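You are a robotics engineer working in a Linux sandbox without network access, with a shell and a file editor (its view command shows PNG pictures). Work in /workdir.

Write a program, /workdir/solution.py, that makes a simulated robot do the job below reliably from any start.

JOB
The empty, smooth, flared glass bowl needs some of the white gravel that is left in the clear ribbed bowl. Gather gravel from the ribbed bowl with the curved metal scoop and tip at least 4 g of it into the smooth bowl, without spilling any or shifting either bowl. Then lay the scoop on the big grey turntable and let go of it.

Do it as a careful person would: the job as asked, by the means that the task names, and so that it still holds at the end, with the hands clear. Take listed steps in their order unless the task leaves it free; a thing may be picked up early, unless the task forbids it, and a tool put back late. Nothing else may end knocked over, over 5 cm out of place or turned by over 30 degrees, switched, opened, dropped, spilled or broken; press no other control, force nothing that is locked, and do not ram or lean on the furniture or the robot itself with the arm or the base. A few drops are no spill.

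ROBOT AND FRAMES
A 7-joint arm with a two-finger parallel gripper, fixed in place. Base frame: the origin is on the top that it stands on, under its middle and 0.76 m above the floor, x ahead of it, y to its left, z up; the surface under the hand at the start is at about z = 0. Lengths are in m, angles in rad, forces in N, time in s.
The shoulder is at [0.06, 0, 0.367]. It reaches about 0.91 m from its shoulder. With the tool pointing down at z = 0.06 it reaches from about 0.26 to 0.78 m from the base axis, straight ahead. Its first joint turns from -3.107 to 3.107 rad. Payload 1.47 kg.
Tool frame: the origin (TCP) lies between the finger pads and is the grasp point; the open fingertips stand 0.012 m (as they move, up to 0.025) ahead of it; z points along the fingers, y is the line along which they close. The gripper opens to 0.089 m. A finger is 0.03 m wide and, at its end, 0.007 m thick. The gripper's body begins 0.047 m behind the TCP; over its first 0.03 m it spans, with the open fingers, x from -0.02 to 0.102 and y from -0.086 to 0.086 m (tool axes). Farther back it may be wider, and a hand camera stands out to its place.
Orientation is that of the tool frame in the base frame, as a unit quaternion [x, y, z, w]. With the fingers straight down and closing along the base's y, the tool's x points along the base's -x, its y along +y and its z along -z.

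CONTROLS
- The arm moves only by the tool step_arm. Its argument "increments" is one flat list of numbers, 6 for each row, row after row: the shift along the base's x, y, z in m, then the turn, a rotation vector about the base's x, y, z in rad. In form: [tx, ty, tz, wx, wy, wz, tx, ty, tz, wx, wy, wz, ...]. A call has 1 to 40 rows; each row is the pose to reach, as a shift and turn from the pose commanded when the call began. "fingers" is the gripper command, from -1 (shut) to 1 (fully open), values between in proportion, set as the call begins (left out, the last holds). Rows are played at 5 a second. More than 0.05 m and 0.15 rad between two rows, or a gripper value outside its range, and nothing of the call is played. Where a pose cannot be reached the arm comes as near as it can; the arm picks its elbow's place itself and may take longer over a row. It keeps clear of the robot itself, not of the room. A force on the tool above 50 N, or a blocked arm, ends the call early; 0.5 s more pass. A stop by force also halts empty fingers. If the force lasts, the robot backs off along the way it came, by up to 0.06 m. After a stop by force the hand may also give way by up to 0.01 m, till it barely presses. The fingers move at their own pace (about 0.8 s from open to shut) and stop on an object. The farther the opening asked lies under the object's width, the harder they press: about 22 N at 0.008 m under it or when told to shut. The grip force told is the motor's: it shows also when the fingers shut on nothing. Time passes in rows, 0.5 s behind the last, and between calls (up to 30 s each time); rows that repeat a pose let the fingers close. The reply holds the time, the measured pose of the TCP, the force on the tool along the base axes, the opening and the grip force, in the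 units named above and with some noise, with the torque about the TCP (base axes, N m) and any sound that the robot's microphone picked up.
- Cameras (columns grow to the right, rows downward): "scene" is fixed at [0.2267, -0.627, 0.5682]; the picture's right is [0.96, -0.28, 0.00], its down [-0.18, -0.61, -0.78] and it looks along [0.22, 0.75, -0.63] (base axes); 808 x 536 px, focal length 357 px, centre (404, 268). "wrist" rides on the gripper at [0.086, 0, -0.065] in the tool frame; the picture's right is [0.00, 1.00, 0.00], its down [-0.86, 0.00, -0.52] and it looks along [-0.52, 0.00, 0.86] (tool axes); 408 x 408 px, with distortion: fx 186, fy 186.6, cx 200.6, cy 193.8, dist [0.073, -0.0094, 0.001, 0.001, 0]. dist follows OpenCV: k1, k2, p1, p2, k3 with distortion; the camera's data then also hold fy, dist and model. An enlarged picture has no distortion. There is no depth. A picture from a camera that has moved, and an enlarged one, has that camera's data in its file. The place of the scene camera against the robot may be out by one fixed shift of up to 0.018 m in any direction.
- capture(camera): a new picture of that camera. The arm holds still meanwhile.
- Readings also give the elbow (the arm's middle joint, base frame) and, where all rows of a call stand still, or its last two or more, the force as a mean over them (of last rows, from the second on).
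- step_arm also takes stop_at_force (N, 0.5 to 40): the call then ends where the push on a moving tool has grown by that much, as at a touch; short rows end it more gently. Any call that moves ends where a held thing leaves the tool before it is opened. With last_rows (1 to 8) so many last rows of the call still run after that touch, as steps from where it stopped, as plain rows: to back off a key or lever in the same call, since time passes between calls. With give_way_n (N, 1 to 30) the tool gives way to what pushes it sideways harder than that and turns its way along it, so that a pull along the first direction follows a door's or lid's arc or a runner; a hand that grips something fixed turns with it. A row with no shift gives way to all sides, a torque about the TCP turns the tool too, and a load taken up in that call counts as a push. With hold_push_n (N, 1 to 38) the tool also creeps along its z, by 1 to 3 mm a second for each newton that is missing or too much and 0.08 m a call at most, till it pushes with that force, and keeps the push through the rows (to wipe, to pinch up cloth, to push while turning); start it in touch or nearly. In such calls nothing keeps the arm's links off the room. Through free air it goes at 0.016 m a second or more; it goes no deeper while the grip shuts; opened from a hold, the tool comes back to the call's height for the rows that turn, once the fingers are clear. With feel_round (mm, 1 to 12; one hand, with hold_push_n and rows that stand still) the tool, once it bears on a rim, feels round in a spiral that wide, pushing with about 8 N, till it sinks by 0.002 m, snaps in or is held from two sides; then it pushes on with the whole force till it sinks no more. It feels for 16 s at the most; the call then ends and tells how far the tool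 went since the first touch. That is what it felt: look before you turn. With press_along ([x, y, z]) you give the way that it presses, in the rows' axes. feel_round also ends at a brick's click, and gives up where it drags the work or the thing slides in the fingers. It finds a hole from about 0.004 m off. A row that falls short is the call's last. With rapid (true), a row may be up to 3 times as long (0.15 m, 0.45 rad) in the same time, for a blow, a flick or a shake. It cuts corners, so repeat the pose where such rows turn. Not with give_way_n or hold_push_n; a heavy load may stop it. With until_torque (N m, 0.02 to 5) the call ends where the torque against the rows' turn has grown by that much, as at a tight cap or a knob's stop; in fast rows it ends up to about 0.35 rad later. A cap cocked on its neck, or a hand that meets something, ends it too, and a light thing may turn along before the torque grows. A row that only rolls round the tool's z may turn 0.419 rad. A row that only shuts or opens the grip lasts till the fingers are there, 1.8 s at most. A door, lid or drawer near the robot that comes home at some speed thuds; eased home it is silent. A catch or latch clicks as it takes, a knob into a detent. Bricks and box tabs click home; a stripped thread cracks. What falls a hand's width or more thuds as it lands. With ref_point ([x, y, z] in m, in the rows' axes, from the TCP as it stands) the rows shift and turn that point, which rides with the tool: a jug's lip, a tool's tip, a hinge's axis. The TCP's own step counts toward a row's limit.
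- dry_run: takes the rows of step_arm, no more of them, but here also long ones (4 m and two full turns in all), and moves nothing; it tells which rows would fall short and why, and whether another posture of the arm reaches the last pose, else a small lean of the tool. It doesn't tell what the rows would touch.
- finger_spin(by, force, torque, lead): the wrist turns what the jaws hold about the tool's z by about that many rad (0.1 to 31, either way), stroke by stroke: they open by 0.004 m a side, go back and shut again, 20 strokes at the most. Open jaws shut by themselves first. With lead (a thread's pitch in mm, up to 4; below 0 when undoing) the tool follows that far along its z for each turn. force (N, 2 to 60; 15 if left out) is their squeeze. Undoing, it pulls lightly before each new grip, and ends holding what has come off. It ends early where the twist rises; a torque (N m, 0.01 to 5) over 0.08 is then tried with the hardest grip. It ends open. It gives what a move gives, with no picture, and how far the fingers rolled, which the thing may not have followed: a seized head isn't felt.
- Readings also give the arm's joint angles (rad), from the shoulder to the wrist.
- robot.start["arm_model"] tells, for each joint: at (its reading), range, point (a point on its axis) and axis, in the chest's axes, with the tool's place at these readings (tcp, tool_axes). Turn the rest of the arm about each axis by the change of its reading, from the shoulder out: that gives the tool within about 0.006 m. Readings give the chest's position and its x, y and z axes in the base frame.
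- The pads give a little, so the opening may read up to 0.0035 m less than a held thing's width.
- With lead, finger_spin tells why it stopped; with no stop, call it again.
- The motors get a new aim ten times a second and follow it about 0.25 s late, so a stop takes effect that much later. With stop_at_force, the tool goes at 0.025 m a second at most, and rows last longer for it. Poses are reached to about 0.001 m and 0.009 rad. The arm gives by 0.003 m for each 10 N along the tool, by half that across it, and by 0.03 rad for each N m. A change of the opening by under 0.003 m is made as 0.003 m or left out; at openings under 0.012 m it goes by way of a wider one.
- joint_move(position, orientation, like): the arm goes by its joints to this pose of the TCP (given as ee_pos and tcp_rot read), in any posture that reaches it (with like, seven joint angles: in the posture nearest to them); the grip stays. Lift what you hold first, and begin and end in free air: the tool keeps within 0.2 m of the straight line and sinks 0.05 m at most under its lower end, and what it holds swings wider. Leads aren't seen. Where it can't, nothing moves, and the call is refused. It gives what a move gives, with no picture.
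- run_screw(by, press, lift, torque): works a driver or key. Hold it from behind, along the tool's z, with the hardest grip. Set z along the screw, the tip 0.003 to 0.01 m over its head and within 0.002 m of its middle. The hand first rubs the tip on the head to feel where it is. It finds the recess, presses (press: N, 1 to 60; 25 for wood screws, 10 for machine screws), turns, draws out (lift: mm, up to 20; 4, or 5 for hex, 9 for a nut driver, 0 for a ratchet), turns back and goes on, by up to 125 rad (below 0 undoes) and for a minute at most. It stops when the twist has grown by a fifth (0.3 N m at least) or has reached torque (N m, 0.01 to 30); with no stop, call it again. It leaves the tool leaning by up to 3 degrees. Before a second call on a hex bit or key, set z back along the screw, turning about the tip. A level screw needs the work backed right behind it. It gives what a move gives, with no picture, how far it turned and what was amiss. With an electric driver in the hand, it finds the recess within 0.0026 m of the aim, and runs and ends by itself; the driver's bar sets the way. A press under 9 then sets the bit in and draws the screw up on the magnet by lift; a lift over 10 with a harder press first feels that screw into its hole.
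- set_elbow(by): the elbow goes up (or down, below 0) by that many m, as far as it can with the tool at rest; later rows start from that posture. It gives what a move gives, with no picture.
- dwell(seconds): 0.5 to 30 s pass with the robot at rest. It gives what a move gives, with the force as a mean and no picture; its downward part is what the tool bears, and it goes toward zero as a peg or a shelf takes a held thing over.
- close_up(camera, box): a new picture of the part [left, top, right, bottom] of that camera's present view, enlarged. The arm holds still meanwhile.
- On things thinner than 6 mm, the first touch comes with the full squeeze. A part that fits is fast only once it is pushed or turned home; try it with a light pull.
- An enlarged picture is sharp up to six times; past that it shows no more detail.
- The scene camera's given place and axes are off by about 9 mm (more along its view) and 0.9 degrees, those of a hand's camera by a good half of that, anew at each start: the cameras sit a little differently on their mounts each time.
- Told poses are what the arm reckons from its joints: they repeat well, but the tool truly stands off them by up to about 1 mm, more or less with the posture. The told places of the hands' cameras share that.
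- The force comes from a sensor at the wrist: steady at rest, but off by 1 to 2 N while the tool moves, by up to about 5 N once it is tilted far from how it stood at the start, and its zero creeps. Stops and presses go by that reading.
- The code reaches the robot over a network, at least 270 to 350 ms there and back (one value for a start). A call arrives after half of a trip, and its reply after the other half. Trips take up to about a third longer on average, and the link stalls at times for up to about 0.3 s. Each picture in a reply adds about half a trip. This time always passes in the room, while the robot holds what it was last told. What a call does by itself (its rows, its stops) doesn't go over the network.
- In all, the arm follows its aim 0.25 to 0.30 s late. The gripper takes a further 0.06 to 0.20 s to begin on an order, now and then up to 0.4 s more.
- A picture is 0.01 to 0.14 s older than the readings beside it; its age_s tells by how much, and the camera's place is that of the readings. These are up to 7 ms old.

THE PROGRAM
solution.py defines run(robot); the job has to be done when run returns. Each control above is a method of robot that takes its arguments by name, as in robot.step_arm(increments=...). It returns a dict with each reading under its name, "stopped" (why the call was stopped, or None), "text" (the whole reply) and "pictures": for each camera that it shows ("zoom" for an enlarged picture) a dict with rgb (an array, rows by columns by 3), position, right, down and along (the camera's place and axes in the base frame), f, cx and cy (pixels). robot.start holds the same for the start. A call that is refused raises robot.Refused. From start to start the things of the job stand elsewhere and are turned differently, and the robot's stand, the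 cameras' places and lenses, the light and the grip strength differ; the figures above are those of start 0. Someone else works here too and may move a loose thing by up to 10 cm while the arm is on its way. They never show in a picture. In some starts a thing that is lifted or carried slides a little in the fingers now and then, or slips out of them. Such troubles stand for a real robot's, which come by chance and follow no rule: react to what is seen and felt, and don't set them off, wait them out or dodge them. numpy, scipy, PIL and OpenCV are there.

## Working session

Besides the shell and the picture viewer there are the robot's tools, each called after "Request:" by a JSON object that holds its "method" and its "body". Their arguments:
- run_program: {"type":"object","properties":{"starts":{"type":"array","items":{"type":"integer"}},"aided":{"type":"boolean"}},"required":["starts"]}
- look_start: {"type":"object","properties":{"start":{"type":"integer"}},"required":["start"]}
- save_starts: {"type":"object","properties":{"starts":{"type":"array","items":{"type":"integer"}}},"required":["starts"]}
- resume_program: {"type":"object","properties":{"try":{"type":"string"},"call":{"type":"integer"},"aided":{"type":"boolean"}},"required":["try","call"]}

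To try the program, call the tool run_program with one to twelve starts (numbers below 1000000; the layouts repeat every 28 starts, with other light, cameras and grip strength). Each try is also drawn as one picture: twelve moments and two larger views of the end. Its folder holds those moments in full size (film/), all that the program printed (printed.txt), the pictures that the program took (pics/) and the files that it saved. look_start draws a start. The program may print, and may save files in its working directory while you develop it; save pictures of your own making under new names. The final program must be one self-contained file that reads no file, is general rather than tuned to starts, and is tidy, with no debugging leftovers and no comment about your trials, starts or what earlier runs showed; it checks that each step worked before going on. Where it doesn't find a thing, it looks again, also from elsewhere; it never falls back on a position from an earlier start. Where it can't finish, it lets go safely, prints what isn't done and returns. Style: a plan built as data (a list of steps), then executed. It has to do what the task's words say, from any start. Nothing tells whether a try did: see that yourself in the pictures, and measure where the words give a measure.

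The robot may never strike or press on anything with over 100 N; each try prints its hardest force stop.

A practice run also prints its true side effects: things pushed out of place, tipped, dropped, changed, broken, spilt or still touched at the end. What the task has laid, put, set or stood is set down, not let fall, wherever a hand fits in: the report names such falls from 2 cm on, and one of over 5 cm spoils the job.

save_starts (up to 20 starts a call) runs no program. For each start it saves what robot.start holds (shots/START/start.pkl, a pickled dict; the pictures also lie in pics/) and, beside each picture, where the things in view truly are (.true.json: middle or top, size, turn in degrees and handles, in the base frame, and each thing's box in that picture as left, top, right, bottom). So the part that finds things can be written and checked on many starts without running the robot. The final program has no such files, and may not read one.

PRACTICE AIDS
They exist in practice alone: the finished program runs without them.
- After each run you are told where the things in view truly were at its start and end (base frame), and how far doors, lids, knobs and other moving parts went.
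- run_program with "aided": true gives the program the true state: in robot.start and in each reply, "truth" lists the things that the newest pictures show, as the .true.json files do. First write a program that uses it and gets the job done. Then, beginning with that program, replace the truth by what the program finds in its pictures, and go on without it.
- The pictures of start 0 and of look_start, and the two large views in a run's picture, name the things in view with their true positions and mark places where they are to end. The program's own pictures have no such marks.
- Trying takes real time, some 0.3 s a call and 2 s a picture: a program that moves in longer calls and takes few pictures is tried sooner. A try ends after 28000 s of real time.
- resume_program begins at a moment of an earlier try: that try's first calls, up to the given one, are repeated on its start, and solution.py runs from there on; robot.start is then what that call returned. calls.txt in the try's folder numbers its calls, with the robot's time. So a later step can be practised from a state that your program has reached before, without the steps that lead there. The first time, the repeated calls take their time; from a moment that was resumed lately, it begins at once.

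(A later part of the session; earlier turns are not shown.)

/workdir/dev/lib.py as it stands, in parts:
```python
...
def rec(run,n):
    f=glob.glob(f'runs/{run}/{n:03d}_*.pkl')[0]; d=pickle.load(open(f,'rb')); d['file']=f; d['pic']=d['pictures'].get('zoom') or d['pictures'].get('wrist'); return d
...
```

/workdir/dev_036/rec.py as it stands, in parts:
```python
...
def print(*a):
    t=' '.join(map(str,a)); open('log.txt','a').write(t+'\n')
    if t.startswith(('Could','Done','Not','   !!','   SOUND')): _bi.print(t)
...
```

```bash
cd /workdir/dev; cat p2_vision.py; cat rec.py x_drop.py lib.py
```

```text
# ---------------------------------------------------------------- pictures

WRIST_CAMERA = np.array([0.086, 0, -0.065])
WRIST_MOUNT = pose(turn(1, rad(-31.14)) @ turn(2, rad(90)), WRIST_CAMERA)


def edge_field(grey, smooth, faint):
    """Edge directions as doubled angles, so that both sides of a line agree; edges below faint count less."""
    grey = cv2.GaussianBlur(grey, (0, 0), 0.7)
    gx, gy = (cv2.Sobel(grey, cv2.CV_32F, dx, 1 - dx, scale=1 / 8) for dx in (1, 0))
    tensor = cv2.GaussianBlur(np.dstack([gx * gx - gy * gy, 2 * gx * gy, gx * gx + gy * gy]), (0, 0), smooth)
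    return tensor[..., :2] / (tensor[..., 2:] + faint ** 2)


def doubled_normals(tangents):
    x, y = tangents[..., 0], tangents[..., 1]
    return np.stack([y * y - x * x, -2 * x * y], -1) / (x * x + y * y + 1e-18)[..., None]


def sample(image, pixels):
    pixels = pixels.astype(np.float32) - 0.5
    return cv2.remap(image, pixels[..., 0], pixels[..., 1], cv2.INTER_LINEAR)


def pieces(corners, step):
    """A line through the corners, cut into short pieces: an array of their two ends."""
    corners = np.asarray(corners, float)
    along = np.r_[0, np.cumsum(np.linalg.norm(np.diff(corners, axis=0), axis=1))]
    cuts = np.linspace(0, along[-1], max(1, round(along[-1] / step)) + 1)
    points = np.stack([np.interp(cuts, along, corners[:, i]) for i in range(3)], 1)
    return np.stack([points[:-1], points[1:]], 1)


def box(xs, ys, zs):
    return np.array([[x, y, z] for x in xs for y in ys for z in zs])


def mirrored(outline):
    return np.concatenate([outline, outline[:, ::-1] * [1, -1, 1]])


def climb(score, first, spread, rounds=7, tries=250):
    """The best numbers near the first ones, by drawing ever closer round the best so far."""
    random = np.random.default_rng(0)
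    best, shape = np.array(first, float), np.diag(np.square(spread))
    for _ in range(rounds):
        trials = np.vstack([best, random.multivariate_normal(best, shape, tries, method="eigh")])
        ranked = trials[np.argsort(-score(trials))[:tries // 10]]
        best = ranked[0]
        shape = 0.15 * shape + 0.85 * (ranked - best).T @ (ranked - best) / len(ranked)
    return best


class View:
    """A picture, cleared of a colour cast, and its camera, whose place is put right by an offset along its own axes."""

    def __init__(self, picture, offset=(0, 0, 0), cast=1.0):
        self.rgb = (np.asarray(picture["rgb"]) / cast).astype(np.float32)
        self.axes = np.array([picture["right"], picture["down"], picture["along"]])
        self.position = picture["position"] + np.asarray(offset) @ self.axes
        self.tool = pose(self.axes.T, picture["position"]) @ np.linalg.inv(WRIST_MOUNT)
        self.focal = np.array([picture["f"], picture.get("fy", picture["f"])])
        self.zoom = self.focal[0] / 186
        self.centre = np.array([picture["cx"], picture["cy"]])
        self.lens = picture.get("dist", np.zeros(5))
        self.grey = np.log(self.rgb.mean(2) + 20)
        self.clear = np.ones(self.grey.shape, np.float32)

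    def pixels(self, points):
        local = (points - self.position) @ self.axes.T
        x, y = (np.clip(local[..., i] / np.maximum(local[..., 2], 1e-3), -1.6, 1.6) for i in (0, 1))
        k1, k2, p1, p2, k3 = self.lens
        r = x * x + y * y
        grow = 1 + r * (k1 + r * (k2 + r * k3))
        bent = [x * grow + 2 * p1 * x * y + p2 * (r + 2 * x * x), y * grow + p1 * (r + 2 * y * y) + 2 * p2 * x * y]
        return np.stack(bent, -1) * self.focal + self.centre

    def pixel_size(self, point):
        return max((point - self.position) @ self.axes[2], 0.05) / self.focal[0]

    def hide(self, points):
        """Leave out the part of the picture that a solid with these corners covers."""
        hull = cv2.convexHull(np.round(self.pixels(points)).astype(np.int32))
        cv2.fillConvexPoly(self.clear, hull, 0)
        cv2.polylines(self.clear, [hull], True, 0, int(round(self.focal[0] / 25)))

    def hide_hand(self, gap):
        tip = 0.025 - 0.013 * (gap / OPEN) ** 2
        for side in (-1, 1):
            for ys, zs in (((0, 0.011), (tip - 0.04, tip)), ((-0.004, 0.04), (-0.06, tip - 0.04))):
                self.hide(carry_points(self.tool, box((-0.015, 0.015), side * (gap / 2 + np.array(ys)), zs)))
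        self.hide(carry_points(self.tool, box((-0.02, 0.027), (-0.09, 0.09), (-0.08, -0.046))))

    def flat(self, image, middle, height, reach, step):
        """The image as seen straight down on a level plane: columns go with x and rows with y."""
        ticks = np.arange(-int(reach / step), int(reach / step) + 1) * step
        x, y = np.meshgrid(middle[0] + ticks, middle[1] + ticks)
        return sample(image, self.pixels(np.dstack([x, y, np.full_like(x, height)])))

    def agreement(self, field, outlines, least=0.6):
        """How well the edges follow each outline, from 0 to 1; less if under the least share of it is in sight."""
        ends = self.pixels(outlines)
        middles = ends.mean(-2)
        seen = sample(self.clear, middles)
        match = (sample(field, middles) * doubled_normals(ends[..., 1, :] - ends[..., 0, :])).sum(-1)
        return (match * seen).sum(-1) / np.maximum(seen.sum(-1), least * seen.shape[-1])

    def share_seen(self, outline):
        return sample(self.clear, self.pixels(outline.mean(-2)[None])).mean()

    def search(self, outline, azimuths, middle, reach, least, count):
        """The best few places (x, y, azimuth) within reach for a nearly level outline."""
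        height, size = outline[..., 2].mean(), np.linalg.norm(outline[..., :2], axis=-1).max()
        step = max(self.pixel_size(np.r_[middle, height]), 0.001)
        clear = self.flat(self.clear, middle, height, reach + size, step)
        field = edge_field(self.flat(self.grey, middle, height, reach + size, step), 0.003 / step, 0.006)
        clear = cv2.erode(clear, np.ones((7, 7)))
        thin = max(1, int(0.0035 / step))
        first = len(clear) // 2 % thin
        layers = np.dstack([field * clear[..., None], clear])[first::thin, first::thin]
        step, half, best, way = step * thin, int(size / (step * thin)) + 2, -1.0, 0.0
        for azimuth in azimuths:
            turned = (outline @ turn(2, azimuth).T)[..., :2]
            column, row = np.round(turned.mean(1) / step).astype(int).T + half
            stamp = np.zeros((2 * half + 1, 2 * half + 1, 3), np.float32)
            np.add.at(stamp, (row, column), np.c_[doubled_normals(turned[:, 1] - turned[:, 0]), np.ones(len(row))])
            a, b, seen = (cv2.filter2D(layers[..., i], -1, stamp[..., i], borderType=cv2.BORDER_CONSTANT) for i in range(3))
            score = (a + b) / np.maximum(seen, least * len(outline))
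            best, way = np.maximum(best, score), np.where(score > best, azimuth, way)
        row, column = np.nonzero(best == cv2.dilate(best, np.ones((7, 7))))
        shifts = (np.c_[column, row] - len(best) // 2) * step
        order = [i for i in np.argsort(-best[row, column]) if np.linalg.norm(shifts[i]) <= reach]
        return [np.r_[middle + shifts[i], way[row[i], column[i]]] for i in order[:count]]

    def settle(self, outlines_of, first, spread, least, doubt=lambda trials: 0):
        """The numbers near the first ones whose outline lies best on the edges, and its agreement."""
        best = first
        for smooth, faint, share in ((2.5 * np.sqrt(self.zoom), 0.012, 1.0), (0.9, 0.03, 0.35)):
            field = edge_field(self.grey, smooth, faint)
            best = climb(lambda trials: self.agreement(field, outlines_of(trials), least) - doubt(trials),
                         best, share * np.array(spread))
        return best, self.agreement(edge_field(self.grey, 1.3, 0.005), outlines_of(best[None]), least)[0]


def colour_cast(picture):
    """The cast of the hand's camera, from the white housing that fills the middle of the picture's lower edge."""
    rgb = np.asarray(picture["rgb"])
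    third = rgb.shape[1] // 3
    white = np.median(rgb[-24:, third:-third], axis=(0, 1)) + 1
    return white / white.mean()


def camera_offset(picture):
    """How far the hand's camera sits from its told place, from the outlines of the open fingers."""
    corners = np.array([[0.015, 0.007, 0], [0.015, 0.007, 0.012], [0.015, 0, 0.012], [-0.015, 0, 0.012], [-0.015, 0, -0.022]])
    finger = pieces(corners + [0, 0.0457, 0], 0.002)
    view = View(picture)
    outline = carry_points(view.tool, mirrored(finger))
    shade = np.clip(view.grey, np.log(55), np.log(150))

    def contrast(offsets, width):
        ends = view.pixels(outline - (offsets @ view.axes)[:, None, None])
        along = ends[..., 1, :] - ends[..., 0, :]
        out = along[..., ::-1] * [-1, 1] / np.linalg.norm(along, axis=-1, keepdims=True) * width
        soft = cv2.GaussianBlur(shade, (0, 0), 0.7 * width)
        return (sample(soft, ends.mean(-2) + out) - sample(soft, ends.mean(-2) - out)).mean(-1)

    offset = climb(partial(contrast, width=4), np.zeros(3), [0.005, 0.005, 0.007])
    return climb(partial(contrast, width=1.3), offset, [0.0015, 0.0015, 0.002])


# ---------------------------------------------------------------- finding things

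# Edges of the scoop about its handle's axis: the rim of the blade, and the sides of the handle.
# The crosswise edges are cut finer, so that they weigh as much as the lengthwise ones and mere stripes don't agree.
BLADE_EDGES = mirrored(np.concatenate([
    pieces([[-0.0202, 0, 0.008], [-0.0202, 0.0353, 0.008]], 0.003),
    pieces([[-0.0202, 0.0353, 0.008], [0.03, 0.037, 0.0103], [0.06, 0.0373, 0.0066], [0.08, 0.0363, -0.0007]], 0.007),
    pieces([[0.08, 0.0363, -0.0007], [0.094, 0.031, -0.0074], [0.1075, 0.012, -0.014], [0.1107, 0, -0.018]], 0.004)]))
HANDLE_EDGES = mirrored(np.concatenate([
    pieces([[-0.027, 0.007, 0], [-0.05, 0.007, 0], [-0.08, 0.0098, 0], [-0.1, 0.0095, 0]], 0.007),
    pieces([[-0.1, 0.0095, 0], [-0.1065, 0.007, 0], [-0.1095, 0, 0]], 0.004)]))
BLADE_FLOOR = np.array([[-0.0202, 0.03, -0.012], [-0.0202, 0, -0.025], [-0.0202, -0.03, -0.012]])
BLADE_BOX = [40, 55, 360, 375]
# The farther the blade rolls between the fingers, the narrower is their gap: (gaps, rolls).
ROLL_BY_GAP = ([0.058, 0.0648, 0.0688, 0.0708, 0.0725, 0.0742], rad([50, 34, 24, 18, 11, 0]))


def edges_of(thing, floor, trials):
    """The edges of a thing that rests at (x, y, azimuth, roll) on a top of this height."""
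    if thing is SCOOP:
        axis = pose(turn(2, trials[:, 2]), np.c_[trials[:, :2], np.full(len(trials), floor + HANDLE_HEIGHT)])[:, None]
        return np.concatenate([carry_points(axis @ rolled(trials[:, None, 3]), BLADE_EDGES),
                               carry_points(axis, HANDLE_EDGES)], 1)
    ring = np.c_[thing.radius * heading(np.linspace(0, 2 * np.pi, 73)), np.full(73, thing.height)]
    return np.stack([ring[:-1], ring[1:]], 1) + np.c_[trials[:, :2], np.zeros(len(trials))][:, None, None]


def outline_at(thing, place, floor=0.0):
    return edges_of(thing, floor, np.pad(place, (0, 4 - len(place)))[None])[0]


def colourless(view, place, floor):
    """Whether the picture shows grey, white or bare metal round a place, as it does on all things of the job."""
    rgb = view.flat(view.rgb, place, floor + 0.03, 0.025, 0.002)
    return np.median(np.ptp(rgb, axis=2) / (rgb.max(2) + 20)) < 0.18


def locate(view, thing, middle, reach, least, floor=0.0):
    """Likely places of a thing, each with its agreement, the best first. The scoop's has its azimuth and roll too."""
    if thing is SCOOP:
        azimuths, spread = rad(np.arange(0, 360, 6)), [0.007, 0.007, 0.06, 0.12]
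    else:
        azimuths, spread = [0.0], [0.003, 0.003]
    rough = view.search(outline_at(thing, np.zeros(2), floor), azimuths, middle, reach, least, count=5)
    found = [view.settle(partial(edges_of, thing, floor), np.r_[first, 0][:len(spread)], spread, least) for first in rough]
    apart = []
    for place, agreement in sorted(found, key=lambda one: -one[1]):
        if colourless(view, place, floor) and all(np.linalg.norm(place[:2] - other[:2]) > 0.03 for other, _ in apart):
            apart.append((place, agreement))
    return apart


def graininess(view, place):
    """How grainy the middle of a round thing looks; not a number if it is out of sight."""
    grey, clear = (view.flat(image, place, 0.03, 0.06, 0.002) for image in (view.grey, view.clear))
    clear = cv2.erode(clear, np.ones((9, 9))) > 0.99
    grain = np.abs(cv2.GaussianBlur(grey, (0, 0), 0.6) - cv2.GaussianBlur(grey, (0, 0), 2.5))
    return np.median(grain[clear]) if clear.mean() > 0.25 else np.nan


def grain_fits(view, thing, place):
    return not thing.grain or thing.grain[0] <= graininess(view, place) < thing.grain[1]


def axis_in_tool(trials):
    """The handle's axis in the tool frame, for a scoop that has slid by (ahead, left, droop, yaw, roll) in the grip.

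    The blade rolls about its lower rim, so that its axis rises as it rolls.
    """
    rise = 0.026 * np.maximum(np.abs(np.sin(trials[:, 4])) - 0.16, 0)
    slide = pose(turn(2, trials[:, 3]) @ turn(1, trials[:, 2]), np.outer(rise, [0, 0, 1]))
    shift = pose(rolled(trials[:, 4])[:, :3, :3], np.c_[trials[:, :2], np.zeros(len(trials))])
    return np.linalg.inv(LIP_FROM_AXIS @ WORKING_GRIP) @ slide @ shift


def find_slide(view, before, gap):
    """How the scoop has slid in the working grip, and the agreement."""
    most = np.interp(gap, *ROLL_BY_GAP)

    def edges(trials):
        return carry_points((view.tool @ axis_in_tool(trials))[:, None], BLADE_EDGES)

    def doubt(trials):
        odd = np.c_[trials[:, :4] - before[:4], np.maximum(np.abs(trials[:, 4]) - most, 0)]
        return 0.03 * np.square(odd / [0.01, 0.003, rad(7), rad(3), rad(6)]).sum(1)

    firsts = [np.r_[before[:4], -most], np.r_[before[:4], most], before + [0.008, 0, rad(-4), 0, 0]]
    return max((view.settle(edges, first, [0.004, 0.002, 0.05, 0.02, 0.07], 0.6, doubt) for first in firsts),
               key=lambda one: one[1])


def find_pebbles(view, middle, reach, least):
    """Where round patches of a pebble's size and warm tint show, on the plane through the middle that faces the camera."""
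    step, ring = 0.0004, np.arange(-16, 17)
    sight = (middle - view.position) / np.linalg.norm(middle - view.position)
    across = np.cross(view.axes[1], sight) / np.linalg.norm(np.cross(view.axes[1], sight))
    ticks = np.arange(-reach, reach, step)
    points = middle + ticks[None, :, None] * across + ticks[:, None, None] * np.cross(sight, across)
    pixels = view.pixels(points)
    field = edge_field(sample(view.grey, pixels), 1.0, 0.008) * cv2.erode(sample(view.clear, pixels), np.ones((7, 7)))[..., None]
    x, y = np.meshgrid(ring, ring)
    weight = np.exp(-0.5 * (np.hypot(x, y) - PEBBLE_RADIUS / step) ** 2)
    stamp = doubled_normals(np.dstack([-y, x])) * (weight / weight.sum())[..., None]
    colour = np.log(sample(view.rgb, pixels) + 10)
    warmth = cv2.GaussianBlur(colour[..., 0] - colour[..., 2], (0, 0), 4)
    score = sum(cv2.filter2D(field[..., i], -1, stamp[..., i]) for i in (0, 1))
    score += 5 * np.clip(warmth - np.percentile(warmth, 30), 0, 0.06)
    peaks = score == cv2.dilate(score, cv2.getStructuringElement(cv2.MORPH_ELLIPSE, (29, 29)))
    return points[peaks & (score > least)]


class Eyes:
    """What the hand's camera tells from where it is."""

    def __init__(self, arm):
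        self.arm = arm
        pictures = arm.robot.start["pictures"]
        self.scene_camera = np.array(pictures["scene"]["position"])
        self.size = np.array(np.shape(pictures["wrist"]["rgb"])[1::-1])
        self.offset = camera_offset(pictures["wrist"])
        self.cast = colour_cast(pictures["wrist"])
        self.slide = np.zeros(5)

    def view(self, part=None):
        if part is None:
            return View(self.arm.robot.capture(camera="wrist")["pictures"]["wrist"], self.offset, self.cast)
        return View(self.arm.robot.close_up(camera="wrist", box=part)["pictures"]["zoom"], self.offset, self.cast)

    def axis(self, view):
        return view.tool @ axis_in_tool(self.slide[None])[0]

    def watch_blade(self, view):
        """Measure how the scoop sits in the working hold, and tell whether its blade was seen there."""
        slide, agreement = find_slide(view, self.slide, self.arm.reading["finger_gap"])
        if agreement > 0.45:
            self.slide = slide
        return agreement > 0.45

    def table_view(self, part=None):
        """A new picture, or an enlarged part of it, with the hand and a held scoop left out."""
        view = self.view(part)
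        if self.arm.holding:
            if part is None:
                self.watch_blade(view)
            for points in (np.vstack([BLADE_EDGES[:, 0], BLADE_FLOOR]), HANDLE_EDGES[:, 0]):
                view.hide(carry_points(self.axis(view), points))
        view.hide_hand(self.arm.reading["finger_gap"])
        return view

    def close_view(self, view, middle, reach):
        """An enlarged picture of what a view shows round a point."""
        pixels = view.pixels(middle + np.c_[reach * heading(AZIMUTHS), np.zeros(len(AZIMUTHS))])
        half = int(np.clip(np.ptp(pixels, axis=0).max() / 2, 34, self.size.min() / 2))
        centre = np.clip((pixels.min(0) + pixels.max(0)) / 2, half, self.size - half).astype(int)
        return self.table_view(np.r_[centre - half, centre + half].tolist())

    def identify(self, view, thing, floor_at):
        """A thing's likeliest place anywhere in a view, and its agreement with an enlarged picture of that place."""
        least = 0.5 if self.arm.holding else 0.75
        best = (None, 0.0)
        for guess, agreement in locate(view, thing, view.position[:2], 0.6, least)[:3]:
            if best[1] < thing.sure and agreement > 0.75 * thing.sure and grain_fits(view, thing, guess):
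                floor = floor_at(guess) if thing is SCOOP else 0.0
                close = self.close_view(view, np.r_[guess[:2], floor + thing.height], thing.radius + 0.035)
                found = [one for one in locate(close, thing, guess[:2], 0.04, least, floor) if grain_fits(close, thing, one[0])]
                best = max([best, *found], key=lambda one: one[1])
        return best

    def follow(self, view, thing, before, least, floor):
        """The place of a thing near where it was, of which a part may be hidden; None if it isn't seen."""
        found = [(agreement + 0.2 * (np.linalg.norm(place[:2] - before[:2]) < 0.018), place)
                 for place, agreement in locate(view, thing, before[:2], 0.13, least, floor)]
        belief, place = max(found, key=lambda one: one[0], default=(0, None))
        return place if belief > thing.near else None

    def count_load(self):
        """How many pebbles show within the rim of the held scoop."""
        view = self.view(BLADE_BOX)
        self.watch_blade(view)
        rim = cv2.convexHull(view.pixels(carry_points(self.axis(view), BLADE_EDGES[:, 0])).astype(np.float32))
        pebbles = find_pebbles(view, carry_points(self.axis(view), np.array([[0.085, 0, -0.015]]))[0], 0.06, 0.68)
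        return sum(cv2.pointPolygonTest(rim, pixel.tolist(), False) > 0 for pixel in view.pixels(pebbles))

    def count_pebbles(self, view, bowl):
        """How many pebbles show on the floor of the smooth bowl."""
        middle = np.r_[bowl, 0.012]
        pebbles = find_pebbles(self.close_view(view, middle, 0.065), middle, 0.06, 0.58)
        return int((np.linalg.norm(pebbles - middle, axis=1) < 0.043).sum())


# ---- development recorder
import pickle as _pk, time as _tm, builtins as _bi
def print(*a):
    t=' '.join(map(str,a)); open('log.txt','a').write(t+'\n')
    if t.startswith(('Could','Done','Not','   !!','   SOUND')): _bi.print(t)
_NAMES={RIBBED:'ribbed bowl',FLARED:'flared bowl',TURNTABLE:'turntable',SCOOP:'metal scoop'}
class _Proxy:
    def __init__(s,r):
        s.r=r; s.start=r.start; s.Refused=r.Refused; s.n=0; s.known={}; s.tag='start'; s.job=None; s.t=0; s.keep(r.start)
    def keep(s,r):
        for t in r.get('truth') or []:
            o=s.known.get(t['name']); s.known[t['name']]=t
            if o and t['name'] in('ribbed bowl','flared bowl','turntable'):
                d=np.linalg.norm(np.subtract(o.get('centre',o.get('top')),t.get('centre',t.get('top'))))
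                if d>.004: print('   !! %s moved %d mm at t=%s'%(t['name'],d*1e3,r.get('time_s')))
        if r.get('pictures'):
            s.n+=1; d={k:v for k,v in r.items() if k!='truth'}; d['known']=dict(s.known); d['tag']=s.tag
            if s.job: d.update(gap=s.job.arm.reading['finger_gap'],holding=bool(s.job.arm.holding),slide=s.job.eyes.slide,offset=s.job.eyes.offset,places={t.name:p for t,p in s.job.places.items()})
            _pk.dump(d,open(f'{s.n:03d}_{s.tag}.pkl','wb'))
        if r.get('stopped'): print('   stop:',str(r['stopped'])[11:50],r.get('contact_force'),'z',r['ee_pos'][2],'scoopz',s.known.get('metal scoop',{}).get('centre',[0]*3)[2],'t',r.get('time_s'))
        if any(w in r.get('text','') for w in('thud','sound','heard','clatter')) and s.tag!='start': print('   SOUND',[l[:150] for l in r['text'].split('\n') if any(w in l for w in('thud','sound','heard','clatter'))])
        s.t=r.get('time_s',s.t); return r
    def __getattr__(s,k):
        f=getattr(s.r,k); return lambda **kw: s.keep(f(**kw))
    def true(s,th):
        t=s.known.get(_NAMES[th])
        if not t: return None
        if th is SCOOP: az=wrap(rad(t['yaw'])+np.pi); return np.r_[np.array(t['handles'][0][:2])+0.0655*heading(az),az]
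        return np.array(t.get('centre',t.get('top'))[:2])
_P=[None]
def _err(th,p):
    t=_P[0].true(th)
    return '%s'%np.round(p,3) if t is None else '%d'%(np.linalg.norm(p[:2]-t[:2])*1e3)+('/%d'%np.degrees(wrap(p[2]-t[2])) if th is SCOOP else '')
_locate=locate
def locate(view,thing,middle,reach,least,floor=0.0):
    F=_locate(view,thing,middle,reach,least,floor)
    print('      #%d %s r%.2f'%(_P[0].n,thing.name[:6],reach),' '.join('[%s a%.2f v%.2f%s]'%(_err(thing,p),a,view.share_seen(outline_at(thing,p,floor)),' g%.3f'%graininess(view,p) if thing.grain else '') for p,a in F[:3]))
    return F
_find_slide=find_slide
def find_slide(view,before,gap):
    s,a=_find_slide(view,before,gap); print('      #%d slide'%_P[0].n,(s*[1e3,1e3,57.3,57.3,57.3]).round(1),'a%.2f'%a,'gap',_P[0].job.arm.reading['finger_gap']); return s,a
def _spy(cls,name):
    f=getattr(cls,name)
    def g(*a,**k):
        r=f(*a,**k); print('      %s ->'%name,r); return r
    setattr(cls,name,g)
_spy(Eyes,'count_load'); _spy(Eyes,'count_pebbles')
_init=Job.__init__
def _i(self,robot): _init(self,robot); robot.job=self
Job.__init__=_i
_close=Arm.close
def _c(self,hold):
    try: _close(self,hold)
    finally: print('      close',[i for i,h in enumerate(TURNING_HOLDS) if h is hold],self.reading['finger_gap'])
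Arm.close=_c
_begin=Job.begin
def _b(self,routes):
    r=_begin(self,routes)
    if _P[0].tag in('gather','tip','layscoop','takescoop','bringscoop','putback'): print('      route ease %.2f'%r.ease,[np.degrees(l[min(2,len(l)-1),3:]).round().tolist() for l in r.legs])
    return r
Job.begin=_b
def _wrapstep(st):
    def act(job):
        _P[0].tag=st.action.__name__.replace('_',''); print('%s t=%s'%(_P[0].tag,_P[0].t)); st.action(job)
    return Step(st.aim,act,st.needed,st.tries)
PLAN=[_wrapstep(s) for s in PLAN]; GIVING_UP=[_wrapstep(s) for s in GIVING_UP]
_run=run
def run(robot):
    _P[0]=_Proxy(robot); _run(_P[0]); print('end t=',_P[0].t)

# ---- experiment: let go at a random moment, and see how the scoop lands
class _End(Exception): pass
_D={'rng':None,'left':0,'n':0}
PHASES=[('bringscoop',.05,.5),('gather',.05,.42),('tip',.3,.6),('layscoop',.02,.4)]
def _draw():
    r=_D['rng']; p=PHASES[r.choice(4,p=[.2,.3,.25,.25])]; _D['tag']=p[0]; _D['left']=r.uniform(p[1],p[2]); _D['at']=_D['left']
_try_rows=Arm.try_rows
def _tr(self,aims,**o):
    if self.holding is WORKING_HOLD and _P[0].tag==_D.get('tag') and 'fingers' not in o:
        prev=self.tool
        for i,a in enumerate(aims):
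            _D['left']-=np.linalg.norm(a[:3,3]-prev[:3,3]); prev=a
            key=pose_key(a@np.linalg.inv(WORKING_GRIP)); tilt=np.degrees(np.hypot(*key[4:]))
            if _D['left']<0 and not(_D['tag']=='tip' and tilt<60):
                if i: _try_rows(self,aims[:i],**o)
                self.holding=None; _try_rows(self,pose_steps(self.tool,a,*FAST),fingers=.9); _D['n']+=1
                _D['msg']='DROP %s %.2f tilt %.0f z %.3f'%(_D['tag'],_D['at'],tilt,key[2]); _D['tag']=None
                raise ScoopLost('let go')
    return _try_rows(self,aims,**o)
Arm.try_rows=_tr
_recover=Job.recover
def _rc(self,trouble):
    _recover(self,trouble)
    if 'msg' in _D and isinstance(trouble,ScoopLost):
        _P[0].tag='drop'; self.look_at(self.places[SCOOP],.45); self.eyes.view(); t=_P[0].known['metal scoop']
        near={th.name[:3]:round(float(np.linalg.norm(self.places[th]-t['centre'][:2])),3) for th in THINGS[:3]}
        _bi.print(_D.pop('msg'),'-> tilt',t['tilt'],'c',t['centre'],'h',t['handles'][0][:3],near)
        if t['tilt']>25 or t['centre'][2]>.055 or _D['n']>=4:
            if not RECOVER:
                for w in (0,120,240):
                    if self.look_at(np.array(t['centre'])+np.r_[.1*heading(rad(w)),0],.38): v=self.eyes.table_view(); self.eyes.close_view(v,np.array(t['centre']),.15)
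                raise _End
        else: _draw()
Job.recover=_rc
RECOVER=False
_run2=run
def run(robot):
    _D['rng']=np.random.default_rng(int(np.asarray(robot.start['pictures']['wrist']['rgb']).sum())); _draw()
    try: _run2(robot)
    except _End: pass
import sys; sys.path.insert(0,'dev'); from data import *
exec(''.join(open(f'dev/{n}.py').read() for n in ('p1_geom','p3_plan','p4_legs','p2_vision','p5_job')))
NAMES={RIBBED:'ribbed bowl',FLARED:'flared bowl',TURNTABLE:'turntable',SCOOP:'metal scoop'}
def tr(d,th):
    t=d['known'].get(NAMES[th])
    if not t: return None
    if th is SCOOP: az=rad(t['yaw'])+np.pi; return np.r_[np.array(t['handles'][0][:2])+.0655*heading(az),az,-.14]
    return np.array(t.get('centre',t.get('top'))[:2])
def rec(run,n):
    f=glob.glob(f'runs/{run}/{n:03d}_*.pkl')[0]; d=pickle.load(open(f,'rb')); d['file']=f; d['pic']=d['pictures'].get('zoom') or d['pictures'].get('wrist'); return d
def cast(d): return colour_cast(pickle.load(open(d['file'].rsplit('/',1)[0]+'/001_start.pkl','rb'))['pictures']['wrist'])
def view(d):
    v=View(d['pic'],d['offset'],cast(d)); v.hide_hand(d['gap'])
    if d['holding']:
        ax=v.tool@axis_in_tool(d['slide'][None])[0]
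        for p in (np.vstack([BLADE_EDGES[:,0],BLADE_FLOOR]),HANDLE_EDGES[:,0]): v.hide(carry_points(ax,p))
    return v
def masked(v):
    im=np.clip(v.rgb,0,255).astype(np.uint8); im[v.clear<.5]=im[v.clear<.5]//2+np.array([110,0,0],np.uint8); return im
```

```bash
cd /workdir; cat dev/sub.py; cat dev/t_sim.py; cat dev/lg.sh; tail -20 runs/039_start119/log.txt; ls runs/039_start119 | head -50
```

```text
def sub(f,a,b,n=1):
    p=open(f).read(); assert p.count(a)>=1,(f,a); assert n==0 or p.count(a)==n,(f,a,p.count(a)); open(f,'w').write(p.replace(a,b))
# offline kinematic run of the plan with true places
import sys,time; sys.path.insert(0,'dev'); from t_pres3 import *
class Fake:
    class Refused(Exception): pass
    def __init__(s,j): s.j=j; s.q=j.arm.joints; s.gap=.0887; s.t=0; s.held=0; s.start=j.arm.reading; s.calls=0; s.worst=9
    def out(s,dt):
        s.t+=dt; s.calls+=1
        if s.j.arm.holding is WORKING_HOLD: s.held+=dt
        T=s.j.kinematics.forward(s.q[None])[0][0]
        return {'joint angles':s.q.tolist(),'ee_pos':T[:3,3].tolist(),'tcp_rot':Rotation.from_matrix(T[:3,:3]).as_quat().tolist(),'finger_gap':s.gap,'stopped':None}
    def step_arm(s,increments,fingers=None,stop_at_force=None):
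        K=s.j.kinematics; T=K.forward(s.q[None])[0][0]; rows=np.reshape(increments,(-1,6)); prev=np.zeros(6); dt=.8
        for r in rows:
            d=np.linalg.norm(r[:3]-prev[:3]); a=(Rotation.from_rotvec(r[3:])*Rotation.from_rotvec(prev[3:]).inv()).magnitude()
            assert d<=.05 and a<=.15,(d,a)
            aim=pose(Rotation.from_rotvec(r[3:]).as_matrix()@T[:3,:3],T[:3,3]+r[:3])
            s.q=K.approach(s.q[None],aim,4)[0]; prev=r; dt+=max(.2,d/.025) if stop_at_force else .2
            s.worst=min(s.worst,K.ease(s.q[None],aim,s.j.room)[0])
        if fingers is not None: s.gap=(fingers+1)/2*OPEN if fingers>-1 else s.closed
        return s.out(dt)
    def joint_move(s,position,orientation,like):
        d=np.abs(np.array(like)-s.q).max(); s.q=np.array(like); return s.out(1.2+1.3*d)
def sim(n,roll=0,verbose=False):
    j=job_for(n)
    if any(v is None for v in j.places.values()): print(n,'missing'); return
    f=Fake(j); j.arm.robot=f; j.sought=set(); j.load=0; j.grams_seen=j.grams_added=0.
    def see(th,leeway=0): f.out(1.5)
    j.see=see; j.eyes.view=lambda: None; j.eyes.watch_blade=lambda v: (j.eyes.slide.__setitem__(4,rad(roll)),True)[1]
    cnt=iter([10,0]); j.eyes.count_load=lambda: (f.out(1),next(cnt))[1]
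    oc=j.arm.close
    def close(h): f.closed=np.mean(h.gaps); oc(h)
    j.arm.close=close
    j.look_at(SURVEY[0][0],*SURVEY[0][1:]); f.t=0
    ob=j.begin; eases=[]
    def begin(routes):
        c=f.calls; r=ob(routes); eases.append('%.2f%s'%(r.ease,'j%d'%(f.calls-c) if f.calls>c else '')); return r
    j.begin=begin; out='%2d r%3d'%(n,roll); t00=time.time()
    for name in('present_scoop','take_scoop','bring_scoop','gather','tip','lay_scoop'):
        t=time.time(); t0=f.t; eases.clear(); f.worst=9
        try: getattr(j,name)()
        except Failed as e: out+=' | %s FAILED %s'%(name,e); break
        if eases: out+=' | %s %s w%.2f %.0fs(+%.0f)'%(name[:4],','.join(eases),f.worst,f.t-t0,time.time()-t)
    print(out,'| held %.0f cpu %.0f'%(f.held,time.time()-t00),flush=True)
if __name__=='__main__':
    for n in map(int,sys.argv[2:]): sim(n,int(sys.argv[1]))
#!/bin/bash
# compact log: skip the survey's details
for r in "$@"; do echo "== $r"; awk '/^findthings/{s=1;print;next} /^[a-z]/{s=0} !s' runs/$r/log.txt | sed -E 's/^ +//; s/\] \[[^]]*\] \[[^]]*\]$/]/' | tr '\n' '|' | sed 's/|\([a-z]* t=\)/\n\1/g'; echo; done
findthings t=190.4
      #35 scoop r0.60 [1/0 a0.68 v1.00] [262/-58 a0.65 v0.80] [571/-54 a0.50 v0.77]
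      #36 scoop r0.04 [2/0 a0.88 v1.00] [32/-22 a0.50 v1.00]
presentscoop t=191.4
takescoop t=191.4
Could not take the scoop: there is no clear way.
findthings t=198.1
      #37 scoop r0.60 [1/1 a0.66 v1.00] [571/-53 a0.48 v0.76] [338/-161 a0.46 v0.75]
      #38 scoop r0.04 [2/0 a0.88 v1.00] [32/-22 a0.49 v1.00]
presentscoop t=199.2
takescoop t=199.2
Could not take the scoop: there is no clear way.
findthings t=205.8
      #39 scoop r0.60 [1/0 a0.68 v1.00] [338/-161 a0.49 v0.76] [448/-3 a0.47 v0.85]
      #40 scoop r0.04 [2/0 a0.88 v1.00] [32/-23 a0.49 v1.00]
presentscoop t=206.9
takescoop t=206.9
Could not take the scoop: there is no clear way.
Not done: the scoop has not been seen to lie on the turntable.
end t= 214.1
001_start.pkl
002_findthings.pkl
003_findthings.pkl
004_findthings.pkl
005_findthings.pkl
006_findthings.pkl
007_findthings.pkl
008_takescoop.pkl
009_takescoop.pkl
010_takescoop.pkl
011_drop.pkl
012_findthings.pkl
013_findthings.pkl
014_presentscoop.pkl
015_presentscoop.pkl
016_takescoop.pkl
017_takescoop.pkl
018_takescoop.pkl
019_bringscoop.pkl
020_gather.pkl
021_tip.pkl
022_tip.pkl
023_drop.pkl
024_findthings.pkl
025_findthings.pkl
026_findthings.pkl
027_findthings.pkl
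028_findthings.pkl
029_findthings.pkl
030_findthings.pkl
031_findthings.pkl
032_findthings.pkl
033_findthings.pkl
034_findthings.pkl
035_findthings.pkl
036_findthings.pkl
037_findthings.pkl
038_findthings.pkl
039_findthings.pkl
040_findthings.pkl
calls.txt
film
film.png
log.txt
pics
printed.txt
solution.py
```

```bash
cd /workdir; cat dev/t_pres3.py | head -40; python3 - <<'E'
import sys; sys.path.insert(0,'dev')
from lib import *
d=rec('039_start119',40); print(d['places'], d['known']['metal scoop'])
E
ls runs | awk -F_ '{print $1}' | uniq -c | tail -15
```

```text
import sys,time,json; sys.path.insert(0,'dev'); from lib import *
class R: pass
def job_for(n):
    st=pickle.load(open(f'shots/{n}/start.pkl','rb')); r=R(); r.start=st
    j=Job.__new__(Job); j.arm=Arm(r); j.kinematics=j.arm.kinematics; j.eyes=R(); j.eyes.scene_camera=np.array(st['pictures']['scene']['position']); j.eyes.slide=np.zeros(5)
    known={}
    for f in glob.glob(f'shots/{n}/pics/*.true.json'):
        T=json.load(open(f)); T=T if isinstance(T,list) else T.get('things',T)
        for t in T: known[t['name']]=t
    j.places={th:tr({'known':known},th) for th in THINGS}; j.short_strokes=0
    return j
if __name__=='__main__':
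  rng=np.random.default_rng(int(sys.argv[1]))
  for n in map(int,sys.argv[2:]):
    j=job_for(n)
    if any(v is None for v in j.places.values()): print(n,'missing'); continue
    if int(sys.argv[1]):
        for _ in range(50):
            s=j.places[SCOOP]+np.r_[rng.uniform(.04,.1)*heading(rng.uniform(0,7)),rng.normal()*.2]
            if j.room.gap_on_table(carry_points(key_pose(level_key(s[:2],s[2],0)),SCOOP_CORNERS)).min()>0: j.places[SCOOP]=s; break
    s=j.places[SCOOP]; t=time.time(); e0=max([r.ease for r in j.taking_routes()],default=0); out='%d scoop %s %d ease %.2f'%(n,s[:2].round(2),np.degrees(wrap(s[2])),e0)
    if e0<=.35:
        legs=[down_and_up(0,0.006),slide_along(better_rests(j.kinematics,j.room,s[:2],s[2]))]
        ways=[(route.worth-0.06*i,i,route) for i,hold in enumerate(TURNING_HOLDS) for route in j.routes(hold.grip,legs,[j.scoop_key(HOVER)])[:1]]
        if ways:
            _,i,route=max(ways); j.places[SCOOP]=s2=scoop_place(route.legs[1][-1]); out+=' hold %d e%.2f -> %s %d ease %.2f'%(i,route.ease,s2[:2].round(2),np.degrees(wrap(s2[2])),max([r.ease for r in j.taking_routes()],default=0))
        else: out+=' NO WAY'
    print(out,'%.1fs'%(time.time()-t),flush=True)
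{'ribbed bowl': array([0.31822134, 0.19004362]), 'turntable': array([ 0.68678905, -0.28909213]), 'smooth bowl': array([ 0.49464851, -0.0458515 ]), 'scoop': array([ 0.67507383, -0.20841299,  5.33366575, -0.16074273])} {'name': 'metal scoop', 'centre': [0.674, -0.207, 0.047], 'size': [0.219, 0.075, 0.041], 'yaw': 126.0, 'tilt': 0, 'foot_top_z': [0.027, 0.068], 'handles': [[0.634, -0.155, 0.052]]}
      2 025
      2 026
      2 027
      1 028
      6 029
      8 030
      6 031
     12 032
      6 034
      4 035
      4 036
      6 037
     12 038
     10 039
     10 043
```

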